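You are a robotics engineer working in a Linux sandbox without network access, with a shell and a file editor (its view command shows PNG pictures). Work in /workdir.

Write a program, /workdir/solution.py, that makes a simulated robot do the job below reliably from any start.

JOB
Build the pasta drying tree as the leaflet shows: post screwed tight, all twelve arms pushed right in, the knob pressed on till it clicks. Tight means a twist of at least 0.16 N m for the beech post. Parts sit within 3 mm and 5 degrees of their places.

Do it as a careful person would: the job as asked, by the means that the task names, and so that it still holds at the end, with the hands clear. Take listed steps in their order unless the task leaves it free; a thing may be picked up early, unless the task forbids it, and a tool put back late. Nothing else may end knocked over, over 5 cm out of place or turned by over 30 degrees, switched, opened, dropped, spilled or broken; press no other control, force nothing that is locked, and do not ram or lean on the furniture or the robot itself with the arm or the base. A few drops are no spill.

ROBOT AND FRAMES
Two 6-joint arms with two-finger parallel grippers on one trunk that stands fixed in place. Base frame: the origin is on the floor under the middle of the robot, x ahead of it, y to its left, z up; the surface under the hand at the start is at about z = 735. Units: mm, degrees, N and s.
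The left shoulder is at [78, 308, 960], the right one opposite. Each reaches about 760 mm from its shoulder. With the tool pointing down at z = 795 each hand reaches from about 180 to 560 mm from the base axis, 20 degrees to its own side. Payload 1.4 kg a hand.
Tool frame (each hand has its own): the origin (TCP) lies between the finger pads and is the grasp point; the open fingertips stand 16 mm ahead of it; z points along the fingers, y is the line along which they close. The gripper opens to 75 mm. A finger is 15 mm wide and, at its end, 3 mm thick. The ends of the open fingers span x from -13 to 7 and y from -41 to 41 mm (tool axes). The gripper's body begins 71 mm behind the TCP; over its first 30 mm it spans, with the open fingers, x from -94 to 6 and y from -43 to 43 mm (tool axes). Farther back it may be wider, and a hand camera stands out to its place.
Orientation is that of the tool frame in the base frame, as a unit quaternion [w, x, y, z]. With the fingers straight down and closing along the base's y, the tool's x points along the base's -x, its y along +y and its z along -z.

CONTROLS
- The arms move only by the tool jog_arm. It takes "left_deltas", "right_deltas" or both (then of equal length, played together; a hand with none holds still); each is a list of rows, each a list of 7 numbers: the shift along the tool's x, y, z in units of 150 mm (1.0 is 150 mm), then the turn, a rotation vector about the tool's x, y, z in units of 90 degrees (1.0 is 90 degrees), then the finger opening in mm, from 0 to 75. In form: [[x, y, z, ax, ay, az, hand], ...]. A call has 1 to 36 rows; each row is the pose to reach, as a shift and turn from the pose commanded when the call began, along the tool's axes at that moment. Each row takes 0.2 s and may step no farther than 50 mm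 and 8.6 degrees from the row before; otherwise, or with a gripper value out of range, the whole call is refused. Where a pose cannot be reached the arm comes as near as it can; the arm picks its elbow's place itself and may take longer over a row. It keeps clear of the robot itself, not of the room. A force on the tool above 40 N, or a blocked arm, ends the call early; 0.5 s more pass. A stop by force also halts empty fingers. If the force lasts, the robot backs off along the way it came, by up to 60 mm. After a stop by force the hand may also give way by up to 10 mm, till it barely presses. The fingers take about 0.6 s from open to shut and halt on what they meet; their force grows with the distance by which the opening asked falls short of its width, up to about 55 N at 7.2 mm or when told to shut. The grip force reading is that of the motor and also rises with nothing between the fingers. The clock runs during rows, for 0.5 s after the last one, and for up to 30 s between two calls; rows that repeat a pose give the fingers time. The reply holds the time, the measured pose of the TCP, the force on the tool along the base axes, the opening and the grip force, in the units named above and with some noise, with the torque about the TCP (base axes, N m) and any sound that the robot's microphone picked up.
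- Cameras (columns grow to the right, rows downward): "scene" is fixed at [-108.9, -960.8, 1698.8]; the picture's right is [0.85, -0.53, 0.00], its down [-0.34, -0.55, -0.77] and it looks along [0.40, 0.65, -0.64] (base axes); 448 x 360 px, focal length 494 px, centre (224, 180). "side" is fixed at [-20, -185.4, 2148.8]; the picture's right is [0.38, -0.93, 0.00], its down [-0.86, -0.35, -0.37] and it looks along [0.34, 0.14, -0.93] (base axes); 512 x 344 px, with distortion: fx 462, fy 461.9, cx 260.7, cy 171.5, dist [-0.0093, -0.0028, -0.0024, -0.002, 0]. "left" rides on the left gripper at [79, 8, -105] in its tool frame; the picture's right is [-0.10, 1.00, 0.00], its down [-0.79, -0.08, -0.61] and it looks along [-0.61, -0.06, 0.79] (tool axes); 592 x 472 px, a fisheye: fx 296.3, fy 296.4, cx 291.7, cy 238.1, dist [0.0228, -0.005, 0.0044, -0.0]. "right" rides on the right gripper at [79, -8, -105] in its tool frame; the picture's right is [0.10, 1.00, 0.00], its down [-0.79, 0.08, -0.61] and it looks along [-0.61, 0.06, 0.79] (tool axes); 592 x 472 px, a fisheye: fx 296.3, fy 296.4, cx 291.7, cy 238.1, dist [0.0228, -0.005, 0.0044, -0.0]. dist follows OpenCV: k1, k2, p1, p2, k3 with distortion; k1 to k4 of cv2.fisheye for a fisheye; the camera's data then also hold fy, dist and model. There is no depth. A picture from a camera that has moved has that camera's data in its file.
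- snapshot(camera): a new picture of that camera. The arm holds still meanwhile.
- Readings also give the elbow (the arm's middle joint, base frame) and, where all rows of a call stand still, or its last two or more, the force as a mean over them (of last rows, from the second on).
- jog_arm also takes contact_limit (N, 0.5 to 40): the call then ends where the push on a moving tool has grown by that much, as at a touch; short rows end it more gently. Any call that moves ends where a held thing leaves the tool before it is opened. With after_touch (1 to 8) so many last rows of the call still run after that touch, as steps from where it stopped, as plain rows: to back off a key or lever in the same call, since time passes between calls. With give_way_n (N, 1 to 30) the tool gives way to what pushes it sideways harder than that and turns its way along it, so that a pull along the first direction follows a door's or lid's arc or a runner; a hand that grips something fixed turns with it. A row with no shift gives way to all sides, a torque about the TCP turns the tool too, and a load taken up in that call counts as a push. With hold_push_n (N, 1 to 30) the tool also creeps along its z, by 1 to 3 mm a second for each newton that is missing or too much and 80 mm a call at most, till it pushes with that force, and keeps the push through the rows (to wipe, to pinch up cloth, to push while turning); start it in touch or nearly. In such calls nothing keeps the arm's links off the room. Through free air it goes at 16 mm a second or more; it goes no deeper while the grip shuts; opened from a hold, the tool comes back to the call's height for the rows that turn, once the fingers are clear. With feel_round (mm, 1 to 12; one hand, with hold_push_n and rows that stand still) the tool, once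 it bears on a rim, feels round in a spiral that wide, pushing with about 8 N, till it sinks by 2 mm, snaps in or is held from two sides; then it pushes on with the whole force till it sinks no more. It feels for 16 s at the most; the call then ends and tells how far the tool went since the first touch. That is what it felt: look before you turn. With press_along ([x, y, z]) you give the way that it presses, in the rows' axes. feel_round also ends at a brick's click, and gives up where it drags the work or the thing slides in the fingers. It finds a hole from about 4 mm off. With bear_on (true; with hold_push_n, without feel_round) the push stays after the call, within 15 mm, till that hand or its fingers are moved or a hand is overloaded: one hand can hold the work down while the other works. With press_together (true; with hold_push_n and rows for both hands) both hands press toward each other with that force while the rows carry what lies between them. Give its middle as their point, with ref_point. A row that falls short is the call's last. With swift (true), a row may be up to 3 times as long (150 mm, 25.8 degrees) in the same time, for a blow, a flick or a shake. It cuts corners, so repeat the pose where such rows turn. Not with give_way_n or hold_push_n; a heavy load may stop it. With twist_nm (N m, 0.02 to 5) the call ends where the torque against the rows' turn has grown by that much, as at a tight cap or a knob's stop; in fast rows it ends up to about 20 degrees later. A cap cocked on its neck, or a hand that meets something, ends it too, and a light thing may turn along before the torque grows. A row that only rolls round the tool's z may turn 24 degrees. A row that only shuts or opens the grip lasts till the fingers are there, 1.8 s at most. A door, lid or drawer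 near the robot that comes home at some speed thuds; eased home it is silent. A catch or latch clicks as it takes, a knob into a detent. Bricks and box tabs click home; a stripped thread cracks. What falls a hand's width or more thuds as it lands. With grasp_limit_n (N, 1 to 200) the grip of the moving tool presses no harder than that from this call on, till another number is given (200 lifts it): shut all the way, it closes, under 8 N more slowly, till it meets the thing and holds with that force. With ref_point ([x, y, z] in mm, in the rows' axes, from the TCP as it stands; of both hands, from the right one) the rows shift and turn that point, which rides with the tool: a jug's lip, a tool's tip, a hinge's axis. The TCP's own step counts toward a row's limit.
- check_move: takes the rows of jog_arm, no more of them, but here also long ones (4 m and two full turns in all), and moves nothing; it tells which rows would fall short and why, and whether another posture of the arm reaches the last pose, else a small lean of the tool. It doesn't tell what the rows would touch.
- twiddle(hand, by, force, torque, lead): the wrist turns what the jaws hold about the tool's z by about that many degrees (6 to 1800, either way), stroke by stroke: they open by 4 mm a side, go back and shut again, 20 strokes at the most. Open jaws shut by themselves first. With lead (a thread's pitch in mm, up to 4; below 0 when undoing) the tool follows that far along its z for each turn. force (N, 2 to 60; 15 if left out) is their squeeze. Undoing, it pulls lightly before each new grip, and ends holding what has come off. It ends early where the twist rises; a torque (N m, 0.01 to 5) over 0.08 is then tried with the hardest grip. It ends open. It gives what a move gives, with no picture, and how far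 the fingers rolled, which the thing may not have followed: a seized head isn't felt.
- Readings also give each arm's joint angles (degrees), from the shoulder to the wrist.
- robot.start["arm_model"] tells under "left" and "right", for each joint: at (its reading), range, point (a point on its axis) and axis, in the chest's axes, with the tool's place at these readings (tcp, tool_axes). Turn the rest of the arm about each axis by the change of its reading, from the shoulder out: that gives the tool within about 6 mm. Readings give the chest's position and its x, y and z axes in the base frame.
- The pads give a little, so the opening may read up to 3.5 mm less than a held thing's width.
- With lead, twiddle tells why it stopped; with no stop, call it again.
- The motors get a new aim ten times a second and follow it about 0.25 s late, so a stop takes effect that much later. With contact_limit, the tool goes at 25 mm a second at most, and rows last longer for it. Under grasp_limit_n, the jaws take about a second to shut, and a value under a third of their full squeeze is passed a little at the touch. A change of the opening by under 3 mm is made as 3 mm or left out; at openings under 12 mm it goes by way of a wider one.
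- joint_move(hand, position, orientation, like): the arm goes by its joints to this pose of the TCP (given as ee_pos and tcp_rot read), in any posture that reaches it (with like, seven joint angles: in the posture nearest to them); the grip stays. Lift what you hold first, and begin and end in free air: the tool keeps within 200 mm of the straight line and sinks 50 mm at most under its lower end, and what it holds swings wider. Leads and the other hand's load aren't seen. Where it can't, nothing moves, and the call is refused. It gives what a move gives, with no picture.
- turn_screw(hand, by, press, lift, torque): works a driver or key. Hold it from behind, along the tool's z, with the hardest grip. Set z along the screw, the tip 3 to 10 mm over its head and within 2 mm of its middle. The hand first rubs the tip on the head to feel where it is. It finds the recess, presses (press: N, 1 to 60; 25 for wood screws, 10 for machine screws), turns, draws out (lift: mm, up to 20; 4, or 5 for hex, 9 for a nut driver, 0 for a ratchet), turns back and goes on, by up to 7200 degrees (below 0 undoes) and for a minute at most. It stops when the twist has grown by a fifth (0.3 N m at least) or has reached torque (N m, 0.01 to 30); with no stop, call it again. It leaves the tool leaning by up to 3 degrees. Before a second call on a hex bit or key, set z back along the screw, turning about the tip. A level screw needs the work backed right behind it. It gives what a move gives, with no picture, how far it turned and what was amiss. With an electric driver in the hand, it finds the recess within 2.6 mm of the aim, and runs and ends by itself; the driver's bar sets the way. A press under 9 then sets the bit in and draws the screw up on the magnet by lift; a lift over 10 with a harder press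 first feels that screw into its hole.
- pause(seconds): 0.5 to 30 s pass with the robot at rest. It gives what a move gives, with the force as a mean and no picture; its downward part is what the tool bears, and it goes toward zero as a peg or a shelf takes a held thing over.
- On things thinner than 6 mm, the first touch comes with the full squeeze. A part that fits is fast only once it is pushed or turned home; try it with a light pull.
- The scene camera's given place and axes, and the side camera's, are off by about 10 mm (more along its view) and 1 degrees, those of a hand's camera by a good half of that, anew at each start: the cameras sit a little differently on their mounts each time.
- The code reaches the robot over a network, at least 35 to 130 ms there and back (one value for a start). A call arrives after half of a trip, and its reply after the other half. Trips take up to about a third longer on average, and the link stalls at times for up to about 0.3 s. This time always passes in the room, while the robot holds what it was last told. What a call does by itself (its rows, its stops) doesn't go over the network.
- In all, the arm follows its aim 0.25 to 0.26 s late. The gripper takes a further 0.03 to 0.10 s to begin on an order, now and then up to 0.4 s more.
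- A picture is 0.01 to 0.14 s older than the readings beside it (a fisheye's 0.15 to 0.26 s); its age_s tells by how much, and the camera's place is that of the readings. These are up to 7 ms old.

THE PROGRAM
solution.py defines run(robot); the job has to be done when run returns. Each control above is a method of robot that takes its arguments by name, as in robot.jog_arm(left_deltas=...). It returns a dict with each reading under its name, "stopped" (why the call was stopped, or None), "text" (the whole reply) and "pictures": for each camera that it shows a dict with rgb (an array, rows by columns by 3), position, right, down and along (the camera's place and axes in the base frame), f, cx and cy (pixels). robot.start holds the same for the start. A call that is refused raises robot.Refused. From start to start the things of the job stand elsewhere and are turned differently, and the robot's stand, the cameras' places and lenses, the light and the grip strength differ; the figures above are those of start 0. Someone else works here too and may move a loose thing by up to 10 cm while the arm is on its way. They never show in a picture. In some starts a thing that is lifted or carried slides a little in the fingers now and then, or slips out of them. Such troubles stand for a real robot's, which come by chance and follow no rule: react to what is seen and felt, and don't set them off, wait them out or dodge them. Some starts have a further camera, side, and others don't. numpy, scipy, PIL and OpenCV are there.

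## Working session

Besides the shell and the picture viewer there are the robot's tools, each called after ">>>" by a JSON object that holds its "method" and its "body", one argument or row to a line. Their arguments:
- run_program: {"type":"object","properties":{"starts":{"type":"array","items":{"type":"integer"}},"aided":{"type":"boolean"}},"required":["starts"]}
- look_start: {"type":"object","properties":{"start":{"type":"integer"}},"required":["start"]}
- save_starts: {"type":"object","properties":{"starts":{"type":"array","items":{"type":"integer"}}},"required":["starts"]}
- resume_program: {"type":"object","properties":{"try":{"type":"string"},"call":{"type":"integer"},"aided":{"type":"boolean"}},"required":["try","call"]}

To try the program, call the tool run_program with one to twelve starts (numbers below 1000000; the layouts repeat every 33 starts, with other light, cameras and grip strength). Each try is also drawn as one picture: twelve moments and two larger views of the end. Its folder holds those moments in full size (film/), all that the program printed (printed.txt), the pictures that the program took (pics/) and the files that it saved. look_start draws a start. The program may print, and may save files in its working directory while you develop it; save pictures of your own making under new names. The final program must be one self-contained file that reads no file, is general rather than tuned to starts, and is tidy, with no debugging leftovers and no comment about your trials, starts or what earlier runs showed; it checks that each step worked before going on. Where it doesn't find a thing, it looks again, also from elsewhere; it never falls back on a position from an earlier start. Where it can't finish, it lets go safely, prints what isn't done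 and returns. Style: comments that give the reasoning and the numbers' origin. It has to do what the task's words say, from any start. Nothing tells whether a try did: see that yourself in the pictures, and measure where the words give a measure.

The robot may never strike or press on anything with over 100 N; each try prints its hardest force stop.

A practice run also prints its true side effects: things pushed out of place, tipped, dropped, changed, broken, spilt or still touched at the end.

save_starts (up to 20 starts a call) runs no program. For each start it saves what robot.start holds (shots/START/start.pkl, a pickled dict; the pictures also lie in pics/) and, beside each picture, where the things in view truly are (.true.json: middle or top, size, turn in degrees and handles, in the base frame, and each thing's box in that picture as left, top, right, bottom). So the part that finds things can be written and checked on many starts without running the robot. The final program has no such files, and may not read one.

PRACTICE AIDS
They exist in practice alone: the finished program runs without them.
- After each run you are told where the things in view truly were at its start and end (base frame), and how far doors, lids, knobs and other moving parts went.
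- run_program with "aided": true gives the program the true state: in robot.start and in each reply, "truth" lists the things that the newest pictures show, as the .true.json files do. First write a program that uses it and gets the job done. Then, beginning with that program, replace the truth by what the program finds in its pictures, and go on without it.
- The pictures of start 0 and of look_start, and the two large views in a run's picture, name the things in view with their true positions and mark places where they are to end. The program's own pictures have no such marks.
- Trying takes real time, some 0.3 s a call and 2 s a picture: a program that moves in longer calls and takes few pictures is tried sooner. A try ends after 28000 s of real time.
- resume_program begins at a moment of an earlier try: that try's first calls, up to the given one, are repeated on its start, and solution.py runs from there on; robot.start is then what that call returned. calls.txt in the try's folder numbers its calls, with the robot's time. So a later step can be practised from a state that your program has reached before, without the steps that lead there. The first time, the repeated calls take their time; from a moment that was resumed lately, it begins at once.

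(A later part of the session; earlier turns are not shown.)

View /workdir/v/a.png

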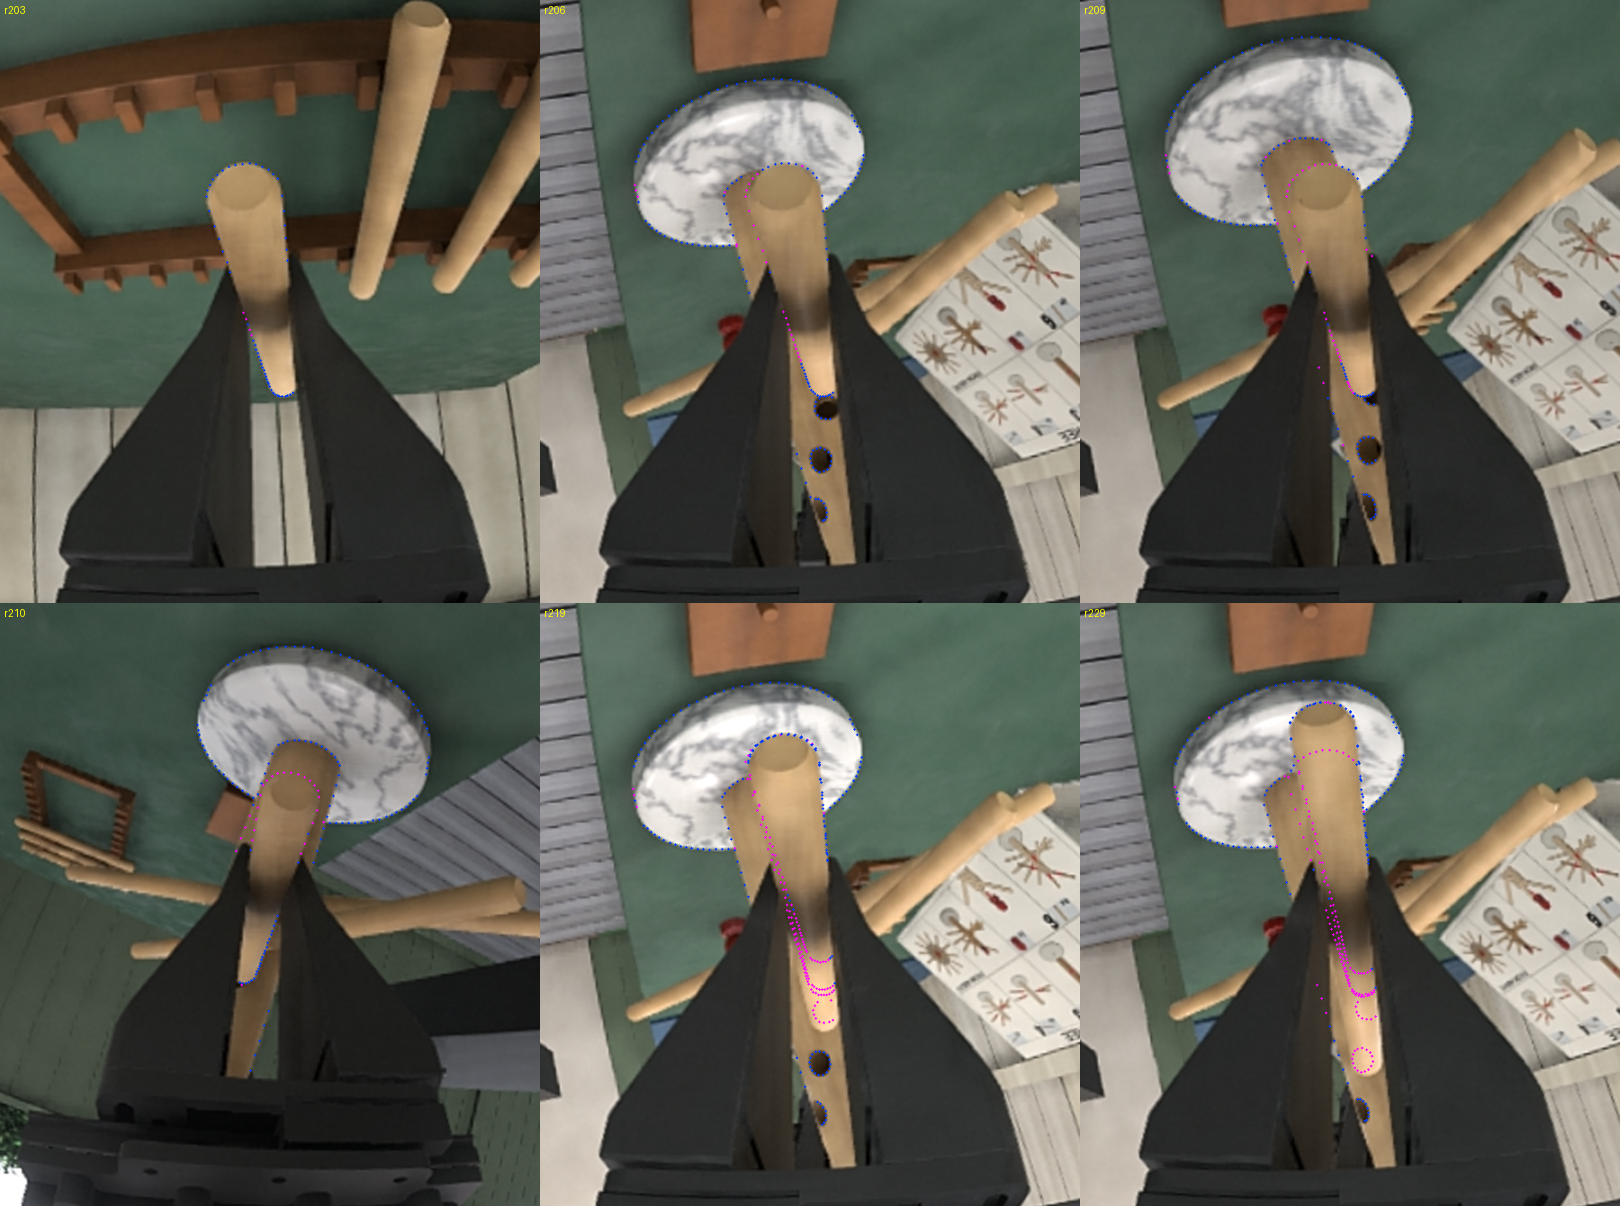

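```bash
cd /workdir && cat > t_lined.py <<'E'
from harness import *
import re
g=load(None,[]); g['DBG']['file']=None; g['DBG']['robot']=None; np.set_printoptions(precision=1,suppress=True,floatmode='fixed',sign=' ')
for d in sys.argv[1:]:
    L={l['n']:l for l in map(json.loads,open(d+'/calls.jsonl'))}; seen=set()
    for f in sorted(glob.glob(d+'/ck_*lined*'),key=lambda f:int(f.split('ck_')[1].split('_')[0])):
        n=int(f.split('ck_')[1].split('_')[0]); job=g['restore'](open(f,'rb').read())
        if job.level in seen: continue
        seen.add(job.level); out={a:[job.tip(a,job.held(a)[0])] for a in job.arms}
        for k in range(1,4):
            job.note(L[n+k]['r'])
            for a in job.arms: out[a].append(job.tip(a,job.held(a)[0]))
        for a in job.arms: print(d[-7:],job.level,a.name[0],*out[a],'BLOCKED' if out[a][-1][2]>-9 else '')
E
python3 t_lined.py runs/016_start{3,9,11,12,2,4}
```

```text
_start3 0 l [ 0.6  0.3  4.6] [-0.3  1.2  0.0] [ 0.2  1.5 -1.7] [  2.2   0.4 -14.9] 
_start3 0 r [-0.7 -0.8  4.1] [-1.5 -0.7 -0.7] [ -8.2  -2.0 -15.6] [ -0.5  -1.8 -16.3] 
_start3 1 l [-0.6 -0.4  3.2] [-0.8 -0.1 -0.8] [ -7.5  -3.2 -11.9] [ -0.4  -1.8 -15.7] 
_start3 1 r [-0.4  1.3  3.6] [ 0.3  0.5  0.5] [ -5.1   0.7 -12.7] [ -0.9   0.8 -16.8] 
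_start3 2 l [ 0.2 -1.0  3.6] [-0.3 -0.4 -1.3] [-5.1 -1.3 -9.4] [  1.4  -0.8 -13.7] 
_start3 2 r [-1.0  0.4  4.1] [-1.4 -1.3 -3.7] [ -8.9   0.7 -13.4] [ -1.1   0.4 -15.7] 
_start3 3 l [ 0.5 -1.1  3.2] [-0.6  1.5 -0.4] [-0.7  1.4 -2.5] [  2.8   0.5 -13.5] 
_start3 3 r [ 0.6  0.2  3.7] [-1.3 -0.6 -2.0] [ -8.9  -1.4 -14.3] [ -1.0  -1.3 -16.4] 
_start3 4 l [ 1.1 -1.5  4.2] [-0.9  0.2 -1.1] [-5.3 -0.3 -9.0] [  1.0   0.6 -13.7] 
_start3 4 r [-0.8 -0.3  3.7] [-1.6 -1.2 -3.4] [ -8.6  -0.5 -13.4] [ -0.1  -0.9 -16.7] 
_start3 5 l [ 1.1  0.7  4.5] [-0.9  0.2 -1.8] [-5.8  0.6 -9.0] [ -0.5   0.7 -14.6] 
_start3 5 r [ 0.2  1.1  3.9] [-1.9 -0.6 -2.4] [ -8.3  -1.2 -14.0] [ -0.5  -1.1 -16.2] 
_start9 0 l [ 0.5  0.1  4.9] [-0.7  0.1 -1.3] [ -6.5  -0.9 -11.6] [ -2.4   1.1 -16.5] 
_start9 0 r [ 0.1  0.2  3.7] [-0.1 -1.8 -3.1] [ -8.8  -0.7 -13.2] [ -3.8  -0.8 -18.4] 
_start9 1 l [ 0.0 -0.4  3.5] [-0.5  0.2 -1.5] [ -7.0  -1.3 -10.2] [ -1.7   0.4 -16.9] 
_start9 1 r [-0.3  0.6  3.4] [-0.3 -0.8 -2.0] [ -7.8  -0.2 -12.5] [ -1.6  -0.7 -17.4] 
_start9 2 l [ 0.2  0.9  4.7] [-0.8  0.5 -1.3] [ -6.0  -0.2 -10.0] [ -1.5   0.7 -14.9] 
_start9 2 r [-0.1 -0.8  3.8] [-0.6 -0.3 -2.6] [ -7.5  -0.0 -13.1] [ -2.0   0.2 -16.8] 
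_start9 3 l [-0.2 -0.3  3.4] [-1.5  1.1 -1.7] [-4.4  0.9 -8.9] [ -1.0   0.5 -16.1] 
_start9 3 r [ 0.0  1.0  4.1] [-1.1  0.4 -2.8] [ -5.9   0.7 -11.2] [ -0.5   0.7 -17.1] 
_start9 4 l [ 0.0 -0.5  3.6] [-1.5  1.2 -1.4] [-3.9  1.3 -7.0] [  0.1   0.5 -14.1] 
_start9 4 r [ 0.4  0.2  3.8] [-0.6  0.3 -2.3] [ -4.7   0.1 -10.3] [ -1.2   0.3 -17.6] 
_start9 5 l [ 0.9  0.7  5.1] [-0.8  0.6 -0.8] [-4.9  1.9 -7.7] [ -0.7   0.7 -15.1] 
_start9 5 r [-0.2 -0.3  4.8] [-1.2  0.0 -2.2] [ -5.0   0.0 -10.6] [ -1.3   0.9 -17.4] 
start11 0 l [ 1.1 -0.3  4.2] [-1.3 -0.9 -2.0] [ -9.3  -1.2 -15.9] [ -3.4  -0.3 -18.2] 
start11 0 r [-0.1 -0.4  5.1] [-1.5  0.0 -1.3] [ -9.7  -1.0 -14.2] [ -4.2  -1.7 -18.3] 
start11 1 l [ 0.2 -1.1  3.3] [-1.3  0.2 -2.8] [-10.3   0.5 -13.5] [  1.0   1.7 -15.4] 
start11 1 r [ 0.6  0.3  4.8] [-0.8 -1.0 -2.9] [ -8.5  -1.3 -13.1] [ -2.6  -1.9 -16.9] 
start11 2 l [ 0.5 -1.2  3.2] [-0.9  0.2 -2.8] [-10.0   2.1 -11.9] [  2.2   2.9 -13.0] 
start11 2 r [-0.6 -0.2  3.7] [-2.1 -0.8 -1.1] [ -7.8  -1.9 -14.8] [ -2.9  -2.3 -17.0] 
start11 3 l [ 0.4 -1.5  3.7] [-0.4  1.5 -0.8] [-0.3  0.3 -3.3] [11.7  1.4 -2.3] BLOCKED
start11 3 r [ 0.1  0.2  4.4] [-1.4 -0.6 -3.0] [ -8.8  -0.5 -14.2] [ -2.2  -0.7 -16.8] 
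start11 4 l [ 0.4 -0.0  3.9] [-0.7  1.1 -1.3] [ -9.1  -1.4 -12.1] [ -1.2  -0.9 -17.5] 
start11 4 r [ 0.4 -0.2  3.7] [-1.5 -0.4 -2.8] [ -7.2   0.2 -13.9] [ -1.6   0.0 -16.5] 
start11 5 l [ 0.2 -0.8  3.2] [-0.2 -1.0 -2.1] [-10.9  -1.2 -15.2] [  0.7  -0.7 -17.4] 
start11 5 r [-0.5 -1.2  4.2] [-1.7 -0.0 -3.2] [ -7.8   0.3 -14.0] [ -2.3   0.3 -16.7] 
start12 0 l [-0.9 -0.5  3.5] [ 1.5  0.7  1.2] [-13.4  -0.4 -14.8] [ -0.9   1.0 -16.8] 
start12 0 r [-1.1  0.3  3.3] [-1.2  0.2 -3.3] [ -9.6  -0.0 -14.5] [ -4.0   0.0 -19.4] 
start12 1 l [ 0.2  0.1  4.0] [ 1.1  0.3 -0.0] [-12.3  -0.4 -16.0] [ -1.3   0.1 -17.3] 
start12 1 r [-0.4  1.0  3.3] [-0.9 -0.1 -3.3] [ -8.5   0.1 -12.6] [ -1.4   0.2 -17.4] 
start12 2 l [-0.2 -0.7  3.2] [-2.1  0.8 -3.1] [-10.8  -0.9 -14.3] [ -1.7   0.4 -16.7] 
start12 2 r [-1.3  0.4  4.4] [-1.6  0.2 -3.1] [ -9.0  -0.0 -14.1] [ -1.1   0.5 -17.3] 
start12 3 l [-0.3 -0.2  3.4] [-0.5  1.6  0.7] [ -8.5  -0.0 -13.8] [ -2.4   0.8 -17.0] 
start12 3 r [ 0.8  0.1  4.1] [ 1.6 -1.2  1.2] [ -7.1   0.8 -14.1] [ -0.5   0.9 -16.5] 
start12 4 l [-0.6 -1.0  3.6] [-2.8 -0.3 -1.7] [-11.6   0.1 -16.1] [ -0.8   1.1 -17.4] 
start12 4 r [ 0.4  0.6  3.9] [-0.9  0.2 -2.5] [ -9.5   0.6 -14.4] [ -2.5   0.3 -17.0] 
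start12 5 l [ 0.4 -1.4  3.3] [ 0.3  1.7 -0.1] [-4.0 -0.3 -8.0] [  0.4   0.1 -16.5] 
start12 5 r [ 1.0 -0.9  3.7] [ 0.4 -0.8 -0.2] [ -6.2   1.1 -12.1] [ -1.8   1.0 -17.6] 
_start2 0 l [ 0.2  0.4  3.3] [-0.4 -0.1 -1.8] [-11.2   0.1 -14.1] [  0.2   0.4 -16.3] 
_start2 0 r [-0.2  1.0  4.3] [-0.8  0.1 -3.0] [ -9.8   0.1 -13.6] [ -2.0   1.1 -17.6] 
_start2 1 l [ 0.8  0.3  4.6] [ 1.6 -0.4  0.6] [ -9.4  -0.6 -11.7] [ -0.8   0.4 -16.6] 
_start2 1 r [ 0.3  0.3  3.0] [-0.2 -1.1 -1.1] [ 1.9 -1.4 -2.1] [ 9.7 -1.6 -2.6] BLOCKED
_start2 2 l [  8.4   0.0  14.3] [ 12.5   0.3  16.1] [ 6.2 -0.5  4.9] [ 22.5   0.8  13.7] BLOCKED
_start2 2 r [ 0.4  1.6  4.1] [-0.5  1.0 -0.9] [-1.6  0.9 -4.7] [  2.0   1.1 -13.1] 
_start4 0 l [ 1.4 -0.6  4.0] [-0.7  0.5 -2.5] [-10.7  -2.4 -13.2] [ -3.0  -0.3 -18.1] 
_start4 0 r [-0.1 -0.9  3.3] [-0.6 -1.0 -4.6] [ -9.1  -0.2 -12.8] [ -2.3  -0.5 -16.8] 
_start4 1 l [ 0.6  0.7  3.5] [-0.5  2.1 -1.5] [-1.5  1.6 -4.0] [10.0  1.7 -3.8] BLOCKED
_start4 1 r [ 0.3  0.9  3.5] [-0.0 -0.8 -2.7] [ -7.5  -0.1 -13.2] [  0.0  -0.7 -14.8] 
_start4 2 l [ 0.9 -0.6  3.9] [-0.5  1.3 -0.5] [-0.2  2.0 -3.1] [11.1  3.0 -2.5] BLOCKED
_start4 2 r [-0.2  0.2  4.3] [-1.2 -0.0 -3.4] [ -8.3  -0.9 -12.8] [  0.2  -1.4 -15.4] 
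```

```bash
cd /workdir && W=250 ./lg.sh 016_start2 240 264 "see . (knob|foot)|play r" | grep -v "see . dowel.*share=\(1.00\|0.9\)[^h]*$" | sed -E 's/marbl[^ ]* //; s/ red t.*//' | head -60; grep -h -B1 "^\[[0-9]*\] tip " runs/016_start{3,9,11,12}/dbg.txt | grep "held" | sed -E 's/.*share=([0-9.]+).*/\1/' | sort | tr '\n' ' '
```

```text
[240] play l rows=10 t=445.9 at [466.4 234.5 810.8] lag [-0.2 0.3 1.6 0.3 -0. 0.4] F [4.1 -0.8 -2.4] w 28.9 
[241] see l tree n=22 share=1.00 m=4 res=0.37 [0.73 -0.67 0.55 0.11 0.01 0.07 -0.1] off [0.9 -0.6 0.2]
[242] see r tree n=120 share=0.84 m=9 res=0.31 [0.12 2.3 0.29 -0.02 0.12 0.07 0.09] off [0.7 2.1 0.1]
[243] play l rows=7 t=448.3 at [497.4 229.4 762.4] lag [0.6 -2.4 -0.3 0.2 -0.2 0.3] F [-2.2 1.3 1.2] w 28.9 
[244] play l rows=2 t=449.5 at [498.7 229.3 762.6] lag [-0.7 -2.3 -0.6 0.2 0. 0.2] F [-0.8 0.3 3.4] w 10.5 {'grasp_limit_n': 200} 
[245] play l rows=5 t=451.1 at [497.9 227.1 805.4] lag [0.1 -0.1 1.6 0.1 0.1 0.2] F [0.5 0.5 -3.] w 10.5 
[246] TRUTH dowel[528,219,799,-13,0] dowel[386,32,881,-104,6] dowel[422,13,856,-132,2] dowel[314,-104,856,47,2] dowel[349,-123,881,76,7] dowel[409,-372,799,14,0] beech[368,-46,884,48,0]
[246] see l dowel n=46 share=0.89 m=1 res=0.13 [-0.75 0.33 -0.42 -0.05 -0.19 0. 0.06] held off [0.6 0.3 -0.2]
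[247] see r dowel n=47 share=0.91 m=1 res=0.16 [0.12 -0.15 0.3 -0.11 0.43 0. 0.02] held off [-1.2 -2.8 0.9]
[248] play l rows=10 t=454.1 at [314.3 120.4 909.3] lag [-0.2 0. 0.8 0.2 -0.1 -0.5] F [1.5 -1.2 0.6] w 10.5 
[249] TRUTH dowel[326,90,902,-71,14] dowel[386,32,881,-104,6] dowel[422,13,856,-132,2] dowel[314,-104,856,47,2] dowel[349,-123,881,76,7] dowel[411,-181,904,108,14] beech[368,-46,884,48,0]
[249] see l tree n=114 share=0.96 m=6 res=0.22 [-0.62 -2.37 0.81 0.01 -0.18 -0.36 -0.08] off [-0.5 -1.2 0.8]
[249] see l dowel n=47 share=0.75 m=4 res=0.11 [-0.07 0.8 -1.18 0.34 0.11 0.08 0.05] held off [-0.2 2. -0.2]
[249] tip left [5.09 -1. 46.62]
[250] see r tree n=91 share=0.90 m=5 res=0.19 [-0.74 0.6 -0.45 -0.13 -0.16 0.38 -0.11] off [-0.7 1.5 -0.5]
[250] see r dowel n=45 share=0.82 m=10 res=0.21 [0.75 -1.95 0.9 -0.08 -0.03 -0.01 0.2] held off [0.8 -3. 1.4]
[250] tip right [2.28 -0.88 48.35]
[251] play l rows=5 t=456.1 at [322.5 89.9 912.5] lag [1.3 -1.1 1.3 -0.3 0. 0.3] F [-1.6 1.9 0.4] w 10.5 
[252] TRUTH dowel[333,58,906,-73,14] dowel[386,32,881,-104,6] dowel[422,13,856,-132,2] dowel[314,-104,856,47,2] dowel[349,-123,881,76,7] dowel[399,-146,906,109,14] beech[368,-46,884,48,0]
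[252] see l tree n=128 share=0.93 m=2 res=0.24 [0.6 -0.04 -0.45 0.13 -0.07 -0.07 -0.03] off [0.8 0.5 -0.5]
[252] see l dowel n=48 share=0.56 m=10 res=0.19 [-0.27 0.94 -0.04 0.13 0.02 0.23 -0.03] held off [-0.3 3.1 -0.1]
[252] see l dowel n=52 share=0.72 m=26 res=0.22 [-4.53 15.89 3.29 0.13 0.04 0.02 0.03] held off [-4.3 18.1 3.2]
[252] tip left [-2.46 2.07 30.55]
[253] see r tree n=109 share=0.94 m=3 res=0.19 [-0.19 0.63 -0.53 -0.07 -0.11 0.15 0.01] off [-0.1 1.5 -0.6]
[253] see r dowel n=46 share=0.65 m=3 res=0.15 [0.14 -0.48 0.08 -0.02 -0.01 -0.11 -0.] held off [0.8 -3. 1.7]
[253] tip right [-1.38 -1.38 11.49]
[254] play l rows=7 t=458.4 at [328.6 77.4 905.5] lag [4.4 -13.3 5.7 -3.1 -1.2 -0.7] F [-3.3 6. 1.1] w 10.5 
[255] play l rows=4 t=459.8 at [328.4 75.6 906.1] lag [7.4 -23.9 10.5 -5.7 -2.1 -2.1] F [-0.2 7.2 2.1] w 10.5 
[256] play l rows=4 t=461.2 at [328.9 74.5 906.1] lag [9.8 -33.1 16.1 -8. -2.9 -3.5] F [-3. 10. 2.9] w 10.5 
[256] CHECKPOINT lined2
[257] play l rows=5 t=462.8 at [328.8 76.1 904.2] lag [7.9 -23.7 11.2 -5.5 -2.2 -2.2] F [-3.4 8.3 1.2] w 10.5 
[258] play l rows=27 t=468.8 at [332.5 65.8 907.7] lag [12. -40. 23.2 -9.8 -4. -4.1] F [-3.9 12.4 -1.6] w 10.5 
[259] play l rows=3 t=470.0 at [330.1 73. 899.3] lag [8.5 -29.1 11.2 -6.7 -1.9 -2.6] F [-3.7 10.6 -0.4] w 10.5 
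[259] depths [-13.66 13.08]
[260] play l rows=5 t=471.6 at [327.1 76.4 908.7] lag [1.5 -0.9 1.7 -0.2 -0.3 -0.5] F [1.4 -1.6 0.4] w 10.5 
[261] play l rows=3 t=472.8 at [319.8 103.5 907.4] lag [-0.3 0.5 -0.2 0.1 0.2 -0.4] F [0.7 -2.6 1.] w 10.5 
[262] TRUTH dowel[330,72,905,-75,18] dowel[389,30,881,-105,3] dowel[424,11,856,-133,2] dowel[315,-104,856,47,2] dowel[351,-124,881,77,4] dowel[394,-122,905,108,14] beech[369,-47,884,47,0]
[262] see l tree n=112 share=0.93 m=3 res=0.19 [1.75 -1.14 0.89 0.04 -0. -0.73 -0.02] off [1.1 0.7 0.8]
[262] see l dowel n=52 share=0.38 m=12 res=0.33 [-0.19 1.95 0.81 0.27 0.11 -0.06 0.17] held off [-4.4 19.7 0.3]
[262] see l dowel n=49 share=0.70 m=34 res=0.20 [0.58 -14.17 14.45 -10.19 -3.13 -2.63 -0.1] held off [0. 3.2 -0.3]
[262] see l dowel n=47 share=0.50 m=18 res=0.32 [-5.39 1.42 22.05 -6.43 -2.45 -1.88 0.12] held off [-7.1 19.3 12.2]
[262] tip left [1.97 1.73 45.74]
[263] play l rows=5 t=474.5 at [331.3 76.1 908.] lag [0.7 -3.3 1.5 -0.3 -0.1 0.1] F [-2.5 3.7 0.8] w 10.5 
[264] TRUTH dowel[341,45,905,-76,17] dowel[389,30,881,-105,3] dowel[424,11,856,-133,2] dowel[315,-104,856,47,2] dowel[351,-124,881,77,3] dowel[394,-122,905,108,14] beech[369,-47,884,47,0]
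[264] see l tree n=109 share=0.95 m=3 res=0.20 [-0.7 -1.25 -0.24 0.02 0.07 -0.15 -0.05] off [0.3 -0.4 -0.1]
[264] see l dowel n=52 share=0.54 m=21 res=0.43 [-1.08 3.69 0.77 0.2 0.07 -0.02 0.24] held off [-4.8 21. 0.5]
[264] see l dowel n=50 share=0.68 m=34 res=0.27 [-5.2 7.72 15.5 -3.87 -1.29 -1.11 0.11] held off [-7.5 25.3 9.6]
[264] see l dowel n=49 share=0.71 m=24 res=0.26 [-5.68 8.55 18.16 -4.68 -1.44 -1.21 -0.01] held off [-7.8 26.1 11.2]
[264] tip left [2.74 0.54 16.86]
0.39 0.60 0.63 0.63 0.66 0.67 0.67 0.67 0.67 0.68 0.68 0.69 0.70 0.72 0.72 0.73 0.73 0.73 0.74 0.74 0.74 0.75 0.76 0.76 0.76 0.76 0.76 0.76 0.77 0.77 0.77 0.78 0.78 0.79 0.80 0.80 0.80 0.80 0.80 0.80 0.81 0.81 0.81 0.81 0.82 0.82 0.82 0.82 0.82 0.82 0.82 0.82 0.83 0.83 0.83 0.83 0.83 0.83 0.83 0.83 0.84 0.84 0.84 0.84 0.84 0.85 0.85 0.85 0.85 0.85 0.85 0.85 0.85 0.86 0.86 0.86 0.86 0.87 0.87 0.87 0.87 0.87 0.88 0.88 0.88 0.88 0.89 0.89 0.89 0.90 0.91 0.91 0.92 0.92 0.92 0.92 0.92 0.93 
```

```bash
cd /workdir && grep -n "Mishap:\|CHECKPOINT\|stray\|plan " runs/016_start2/dbg.txt | cut -c1-170 | sed -n 20,60p; n=$(grep -n "Mishap: the dowel is not where" runs/016_start2/dbg.txt | head -1 | cut -d: -f1); sed -n "$((n-22)),$((n-8))p" runs/016_start2/dbg.txt | sed -E 's/ +/ /g' | cut -c1-330
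```

```text
780:[239] CHECKPOINT fit_level2
826:[256] CHECKPOINT lined2
852:[267] CHECKPOINT lined2
878:[280] CHECKPOINT lined2
918:[296] CHECKPOINT lined2
961:[312] CHECKPOINT lined2
979:<run_path>.Mishap: an arm does not go right in
1036:[333] CHECKPOINT fit_level2
1052:<run_path>.Mishap: the dowel is not where it was
1106:[349] CHECKPOINT fit_level2
1121:<run_path>.Mishap: the dowel is not where it was
1178:[365] CHECKPOINT fit_level2
1193:<run_path>.Mishap: the dowel is not where it was
1246:[381] CHECKPOINT fit_level2
1264:<run_path>.Mishap: the left hand missed the dowel
1321:[400] CHECKPOINT fit_level2
1358:[416] CHECKPOINT lined2
1394:[430] CHECKPOINT lined2
1426:[442] CHECKPOINT lined2
1447:[451] CHECKPOINT lined2
1468:[462] CHECKPOINT lined2
1485:<run_path>.Mishap: an arm does not go right in
[333] see l dowel n=57 share=1.00 m=0 res=0.10 [ 0.27 -0.34 0.27 -0.03 -0.11 -0.11 0.02] off [ 2. -0.6 -0.5]
[333] see l dowel n=60 share=1.00 m=1 res=0.10 [ 0.87 -0.13 -0.42 0.01 0.08 0.03 -0.01] off [ 2.1 -0.2 -0.8]
[333] see l dowel n=59 share=1.00 m=1 res=0.10 [ 0.04 -0.18 -0.46 -0. -0.03 -0.14 0.06] off [ 2.9 -0.6 -1.6]
[333] see r knob n=20 share=0.80 m=1 res=0.12 [-0.36 -0.15 0.3 0.04 0.01 0.02 0.1 ] off [-1.5 -1.7 0.7]
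[333] see r dowel n=57 share=1.00 m=3 res=0.09 [-0.8 0.79 0.39 0.04 -0. 0.28 0.06] off [-1.4 -1.4 0.7]
[333] see r dowel n=66 share=1.00 m=2 res=0.10 [-0.32 0.11 0.63 0.03 -0.17 0.24 0.01] off [-1.2 -2.1 0.8]
[333] CHECKPOINT fit_level2
[334] play l rows=8 t=578.0 at [289.7 82. 955.6] lag [ 0.3 1.6 0.9 -0.2 -0.1 0.5] F [ 0.7 -1.2 0.5] w 30.3 
[335] TRUTH marbl[354,-48,752,140,0] dowel[254,44,741,-148,23] dowel[385,25,880,-113,2] dowel[416,2,856,-141,2] dowel[291,-96,856,37,2] dowel[324,-121,880,68,2] dowel[420,-336,1029,71,28] beech[354,-48,884,39,0] red t[282,-459,757,103,0]
[335] see l dowel n=65 share=0.22 m=3 res=0.34 [ 0.69 -0.99 -0.39 -0.36 -0.08 0.74 0.01] off [-52.5 2.5 24.3]
[335] see l knob n=27 share=0.91 m=2 res=0.12 [ 2.81 0.08 0.41 0.03 -0.08 0.2 -0.13] off [ 1.5 -1.5 0.9]
[335] see l tree n=187 share=0.94 m=2 res=0.22 [ 0.75 0.52 0.82 -0.01 -0.13 -0.07 -0.02] off [0.4 0.2 0.4]
[335] MISHAP ()
 ~~~~~~~~~~~~~~~~~^^
 File "solution.py", line 1970, in fetch_dowels
```

```bash
cd /workdir; cp -r src src_v5; wc -l src/*.py; cat src/p6_arms.py
```

```text
    29 src/dev_head.py
    37 src/dev_tail.py
   205 src/p1_base.py
   669 src/p2_vision.py
   326 src/p3_motion.py
   192 src/p4_job.py
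   477 src/p5_post.py
   325 src/p6_arms.py
  2260 total

    # ---- the arms

    def mouth(self, arm):
        """The frame at the mouth of the hole that this hand fills next: z out of it, x down.

        For the high holes it is rolled, so that the fingers point forwards and the arm reaches.
        """
        holes = [self.tree.pose @ hole_frame(self.level, half) for half in (0, 1)]
        roll = spin(2, -arm.side * ROLL * self.level)
        return max(holes, key=lambda hole: arm.side * hole[1, 2]) @ frame(roll, POST_R * Z)

    def tip(self, arm, dowel):
        """Where a dowel's tip is in the frame of the hand's hole: z is below 0 inside."""
        return place(inv(self.mouth(arm)) @ dowel.world())

    def aim(self, arm, depth):
        """The tool's pose with its dowel so deep in the hole."""
        return backed(self.mouth(arm), depth) @ inv(self.held(arm)[0].pose)

    def supply(self, arm):
        """The loose dowels that are left for a hand: those farthest to its side."""
        loose = [d for d in self.dowels if d.pose is not None and not d.holder and not d.fast]
        return sorted(loose, key=lambda d: -arm.side * middle(d.pose)[1])[:len(HOLE_Z) - self.level]

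    def choose_dowel(self, arm, own):
        """The dowel, its pose (origin at the end that goes in) and the grasp that suit a hand best."""
        best = (-np.inf, None)
        started = [d for d in self.dowels
                   if d.fast and d.pose is not None and not d.holder and norm(self.tip(arm, d)) < 25]
        for dowel in started or own:
            for pose in [dowel.pose] if started else [dowel.pose, dowel.pose @ END_FOR_END]:
                pose = along(pose[:3, 2], place(pose), self.mouth(arm)[:3, 0] if started else -Z)
                at = middle(pose)
                score = self.ease(arm, pose @ DOWEL_GRASPS, [dowel], dowel.width + SPARE, (0, HOVER))
                # Near the tree first, before its arms grow over them; strays before they are knocked about.
                score += (-np.arange(len(score)) - 12 * (np.arange(len(score)) % 2) - norm(at - self.spot) / 4
                          + 100 * (at[2] < TABLE + 12) - 60 * (arm.side * at[1] < 80))
                if score.max() > best[0]:
                    best = score.max(), (dowel, pose, DOWEL_GRASPS[score.argmax()])
        if not best[1] and (started or not own):
            raise Mishap("an arm in its hole is out of reach" if started else "an arm is missing")
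        return best[1]

    def relay(self, arm, own):
        """Lays a dowel in the open, where the robot's slab or the tree is not in the way of this hand."""
        own = sorted(own, key=lambda d: norm(middle(d.pose) - self.spot - 150 * arm.side * Y))
        dowel = own[self.random.integers(len(own)) if self.variety else 0]
        if self.held(self.other(arm)) and arm.side * middle(dowel.pose)[1] < 0:
            self.put_away(self.other(arm))
        dowel.pose = along(dowel.pose[:3, 2], place(dowel.pose), -Z)
        self.lay_down(dowel, rod_grasps([0], np.arange(30, 125, 15), (-15, 0, 15), [11], (0, 180)),
                      DOWEL_GRASPS[1:2], [arm])

    def fetch_dowels(self):
        """Gives each hand a dowel, held aslant near its outer end; both at once where they keep apart."""
        for _ in range(7):
            if all(map(self.held, self.arms)):
                return
            picks = {}
            for arm in [arm for arm in self.arms if not self.held(arm)]:
                own = [d for d in self.supply(arm) if all(d is not pick[0] for pick in picks.values())]
                picks[arm] = self.choose_dowel(arm, own)
                if not picks[arm]:
                    self.relay(arm, own)
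                    break
            else:
                alone = [arm for arm, (d, pose, _) in picks.items() if not d.fast and arm.side * middle(pose)[1] < 80]
                picks = {arm: picks[arm] for arm in alone[:1] or picks}
                for dowel, pose, _ in picks.values():
                    dowel.pose = pose
                self.take({arm: (dowel, grasp) for arm, (dowel, _, grasp) in picks.items()})
                self.lift([arm for arm, pick in picks.items() if not pick[0].fast])
                self.rest(*alone[:1])
        raise Mishap("no arm could be fetched")

    def sight(self, arms):
        """Each hand looks along its dowel at the tree."""
        for arm in arms:
            view = self.picture(arm)
            if (self.see(view, self.tree) or 0) < 0.5:
                raise Mishap("the tree is not where it was")
            self.see_held(view, *self.held(arm))
            dbg("tip", arm.name, self.tip(arm, self.held(arm)[0]))  #D

    def line_up(self, arms):
        """Brings the dowels' tips to 4 mm before their holes. Held low at first, they show the holes."""
        self.travel({arm: arm.reading_for(shifted(self.aim(arm, -45), -3 * Z)) for arm in arms})
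        for arm in arms:
            self.loosen(self.held(arm)[0], [0.5, 0, 0.5, 0, 0.4, 0], arm.tool()[:3, :3])
        self.sight(arms)
        self.glide({arm: self.aim(arm, -12) for arm in arms}, STEADY, relative=True)
        self.sight(arms)
        self.glide({arm: self.aim(arm, -4) for arm in arms}, GENTLE, relative=True)
        self.settle({arm: self.aim(arm, -4) for arm in arms}, 1.5)

    def bear(self, seats, forces):
        """Pushes tools at their poses with one force after the other; seats: {arm: (pose, way)}."""
        self.play({arm: [(pushing(arm, arm.reading_for(seat), force * way), 0) for force in forces]
                   for arm, (seat, way) in seats.items()})

    def seats(self, arms, depth):
        return {arm: (self.aim(arm, depth), -self.mouth(arm)[:3, 2]) for arm in arms}

    def depths(self):
        depths = np.array([-self.tip(arm, self.held(arm)[0])[2] for arm in self.arms])
        dbg("depths", depths)  #D
        return depths

    def enter(self, arms):
        """Feels the dowels into their holes; one that meets the post instead is drawn back.

        Told to its full depth, a blocked one reads up to 7 mm deep by what yields, a free one over 13.
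        """
        self.bear(self.seats([arm for arm in self.arms if arm not in arms], HOLE_DEPTH), [0, 3])
        self.bear(self.seats(arms, 1), [0, 0, 2, 3, 3])
        self.play(self.feel(self.seats(arms, 2), 4, 4))
        self.bear(self.seats(self.arms, HOLE_DEPTH), [0, 0, 0])
        for arm, depth in zip(self.arms, self.depths()):
            self.held(arm)[0].fast = depth > 10
        self.glide({arm: self.aim(arm, -15) for arm in self.arms if not self.held(arm)[0].fast})

    def press_home(self):
        """Pushes both arms against the ends of their holes; False, and drawn back, if they do not end there.

        If the tree gives way, the sum of the depths still holds; what yields adds up to 8 mm to it.
        """
        for _ in range(3):
            seats = self.seats(self.arms, HOLE_DEPTH)
            self.bear(seats, [4, 9, 14, 14, 14])
            depths = self.depths()
            self.bear(seats, [8, 3, 3])
            if depths.sum() > 2 * HOLE_DEPTH + 12:
                break
            if depths.sum() > 2 * HOLE_DEPTH and depths.min() > 12:
                return True
            self.play(self.feel(seats, 6, 3))
        for arm in self.arms:
            self.held(arm)[0].fast = False
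        self.glide({arm: self.aim(arm, -40) for arm in self.arms})
        self.loosen(self.tree, flat(6, 3))
        return False

    def turn_tree(self):
        """Holding it by two arms, turns the tree on, so that the next holes face the hands.

        It turns clockwise, which can only tighten the post.
        """
        tree, centre = self.tree, place(self.tree.pose)
        angle = np.clip(wrap(self.facing(), 180) + HOLE_TURN - FACING, 0, 45)
        shift, moves = self.homeward(angle / 3), {}
        for arm in self.arms:
            path = paced(self.arc(arm, arm.tool(), centre, -angle, shift), STEADY)
            inward = unit((centre - place(chain(arm.side, path)[0])) * [1, 1, 0])
            moves[arm] = [(q, 0) for q in pushing(arm, path, 5 * inward + 2.5 * np.cross(Z, inward))]
            moves[arm] += [(pushing(arm, path[-1], 5 * inward[-1]), 0)]
        self.play(moves)
        ends = [carry(self.held(arm)[0].world(), DOWEL_L * Z) for arm in self.arms]
        turn = azimuth(ends[0] - ends[1]) - azimuth(self.mouth(self.arms[0])[:3, 2])
        self.put(tree, frame(spin(2, turn) @ tree.pose[:3, :3], np.r_[np.mean(ends, 0)[:2], centre[2]]), flat(4, 3))

    def check_seated(self, arm, dowel):
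        """Looks at a dowel that was let go; its hole leaves it free to slide out and to droop."""
        view, (fit,) = self.look(arm, self.tree)
        self.put(dowel, backed(self.mouth(arm), HOLE_DEPTH), np.ones(6) / 2)
        self.loosen(dowel, [0, 0, 3, 2, 2, 0], dowel.pose[:3, :3])
        fits = [fit or 0, self.see(view, dowel, doubt=False) or 0]
        dbg("left in", fits, self.tip(arm, dowel))  #D
        if min(fits) < 0.45 or self.tip(arm, dowel)[2] > 6 - HOLE_DEPTH:
            raise Mishap("an arm did not stay in its hole")

    def fit_level(self):
        """Both hands push an arm in from opposite sides, so that each backs the post for the other."""
        tree = self.tree
        self.fetch_dowels()
        dowels = {arm: self.held(arm)[0] for arm in self.arms}
        for _ in range(5):
            outside = [arm for arm in self.arms if not dowels[arm].fast]
            if outside:
                self.line_up(outside)
                checkpoint(self, f"lined{self.level}")  #D
                self.enter(outside)
            if all(dowel.fast for dowel in dowels.values()) and self.press_home():
                break
            self.loosen(tree, flat(2, 1.5))
        else:
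            raise Mishap("an arm does not go right in")
        if self.level + 1 < len(HOLE_Z):
            self.turn_tree()
            if not self.press_home():
                raise Mishap("an arm came out as the tree was turned")
        for arm in self.arms:
            self.let_go(arm, np.ones(6))
        self.loosen(tree, flat(2, 1.5))
        self.withdraw(*self.arms)
        for arm, dowel in dowels.items():
            self.check_seated(arm, dowel)
        for half, dowel in enumerate(dowels.values()):
            tree.frame += dowel.solids_at(in_hole(self.level, half))
            tree.holes.remove((self.level, half))
            self.dowels.remove(dowel)
            self.retire(dowel)
        self.level += 1
        dbg("level done", place(tree.pose), wrap(self.facing(), 180))  #D

    # ---- the knob

    def fetch_knob(self, targets):
        """The more upright the hand, the less its wrist gives under the push."""
        if self.knob.pose[2, 2] < 0.9:
            self.park_knob()
        for pitches in ((18, 24), (32, 39, 46)):
            plan = self.plan(self.knob, knob_grasps(AROUND, pitches), targets, np.zeros(len(targets)))
            if plan:
                self.take({plan[0]: (self.knob, plan[1])})
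                return self.lift([plan[0]])
        raise Mishap("the knob is out of reach")

    def click_on(self, arm, seat):
        """Feels the knob onto the spigot and presses ever harder till it clicks; False if it does not."""
        home, self.heard = {arm: (shifted(seat, -SPIGOT_H * Z), -Z)}, ""
        self.play(self.feel({arm: (shifted(seat, -2 * Z), -Z)}, 4, 3.5))
        dbg("felt", place(inv(self.tree.pose) @ self.knob.world()))  #D
        if place(inv(self.tree.pose) @ self.knob.world())[2] > POST_H + SPIGOT_H - 3:
            self.glide({arm: shifted(seat, 15 * Z)})
            return False
        for force in (12, 19, 26, 32, 38, 44):  # beyond that the wrist is wound up as far as it goes
            self.bear(home, [force - 4, force, force, force])
            dbg("force", force, place(inv(self.tree.pose) @ self.knob.world()))  #D
            if self.heard or self.stopped:
                break
        self.bear(home, [] if self.stopped else np.linspace(force, 2, 5)[1:])
        return "snap" in self.heard or "click" in self.heard or self.holds(arm)

    def press_knob(self):
        knob, tree = self.knob, self.tree
        targets = frame(spin(2, AROUND), carry(tree.pose, (POST_H + SPIGOT_H + 20) * Z))
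        if not knob.holder:
            self.fetch_knob(targets)
        arm, helper = knob.holder, self.other(knob.holder)
        self.rest(helper)
        tools = targets @ inv(knob.pose)
        score = self.ease(arm, tools, [], knob.width + SPARE, (0, HOVER)) + leeway(arm.rough_reading_for(tools))
        self.travel({arm: arm.reading_for(tools[score.argmax()])})
        if not any(self.click_on(arm, self.centre_over(arm, tree, POST_H + SPIGOT_H)) for _ in range(3)):
            raise Mishap("the knob does not click on")
        self.let_go(arm, [1, 1, 2, 1, 1, 1], tree.pose @ frame(p=POST_H * Z))
        self.withdraw(arm)
        self.loosen(tree, flat(1, 1))
        self.look(helper, tree)
        self.check(helper, knob, "did not stay on")
        dbg("knob on", place(inv(tree.pose) @ knob.world()))  #D
        tree.frame += knob.solids_at(frame(p=POST_H * Z))
        self.retire(knob)
        self.capped = True

    # ---- the whole

    def erect_post(self):
        if not self.post.holder:
            self.park_knob()
            self.fetch_post()
        self.mount_post()

    def steps_left(self):
        """The leaflet's order: the post, the arms from the lowest level up, the knob."""
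        askew = self.tight and self.level == 0 and abs(wrap(self.facing() - FACING, 180)) > 35
        steps = [(self.tree is None, self.erect_post, "the post is not on the foot"),
                 (not self.tight or askew, self.screw_post, "the post is not tight and turned to the hands"),
                 (self.level < len(HOLE_Z), self.fit_level, f"{2 * (len(HOLE_Z) - self.level)} arms are not in"),
                 (not self.capped, self.press_knob, "the knob is not on")]
        return [(step, lack) for due, step, lack in steps if due]

    def recover(self, giving_up=False):
        """Frees the hands from whatever is fast or lost; what they still carry they keep, if it is needed."""
        for arm in self.arms:
            for thing in self.held(arm):
                now = thing.world()
                if arm.width < 0.6 * thing.width:
                    thing.pose = thing.holder = None
                    arm.load = 0.0
                elif thing.fast:
                    self.let_go(arm, [3, 3, 2, 1, 1, 2])
                elif self.clearance(arm, arm.read[None])[0] < 12:   # out of its hole, or else up
                    at_post = self.tree and norm(place(now - self.tree.pose)[:2]) < POST_R + 20
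                    self.glide({arm: shifted(arm.tool(), 30 * (now[:3, 2] if at_post else Z))})
        self.withdraw(*(arm for arm in self.arms if not self.held(arm) and self.clearance(arm, arm.read[None])[0] < 30))
        for arm in self.arms:
            if self.held(arm) and (giving_up or self.held(arm)[0] is self.passing):
                self.put_away(arm)
            self.rest(arm)
        self.passing = None

    def attempt(self, *actions):
        """Does one thing after the other; False, and a word on why, where one of them fails."""
        try:
            for action in actions:
                action()
            return True
        except Exception as trouble:            # a refused call or a failed fit is a mishap like any other
            print(f"Trouble: {trouble}.")
            dbg("MISHAP", _tb.format_exc()[-520:])  #D
            return False

    def next_step(self):
        checkpoint(self, f"{self.steps_left()[0][0].__name__}{self.level}")  #D
        self.steps_left()[0][0]()

    def finish(self):
        """Works through the steps. After a mishap the hands are freed and everything is looked for anew."""
        before, failures, mishaps = [self.survey], 0, 0
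        while self.steps_left() and failures < TRIES_A_STEP and mishaps < MISHAPS:
            if self.attempt(*before, self.next_step):
                before, failures = [], 0
            else:
                before, failures, mishaps = [self.recover, self.survey], failures + 1, mishaps + 1
                if mishaps > 7: return  #D
            self.variety = 0.8 * max(0, failures - 1)
        any(self.attempt(lambda: self.recover(giving_up=True)) for _ in range(3))
        lacks = [lack for _, lack in self.steps_left()]
        print("Not done: " + "; ".join(lacks) + "." if lacks else "The tree is built.")


def run(robot):
    Job(robot).finish()
```

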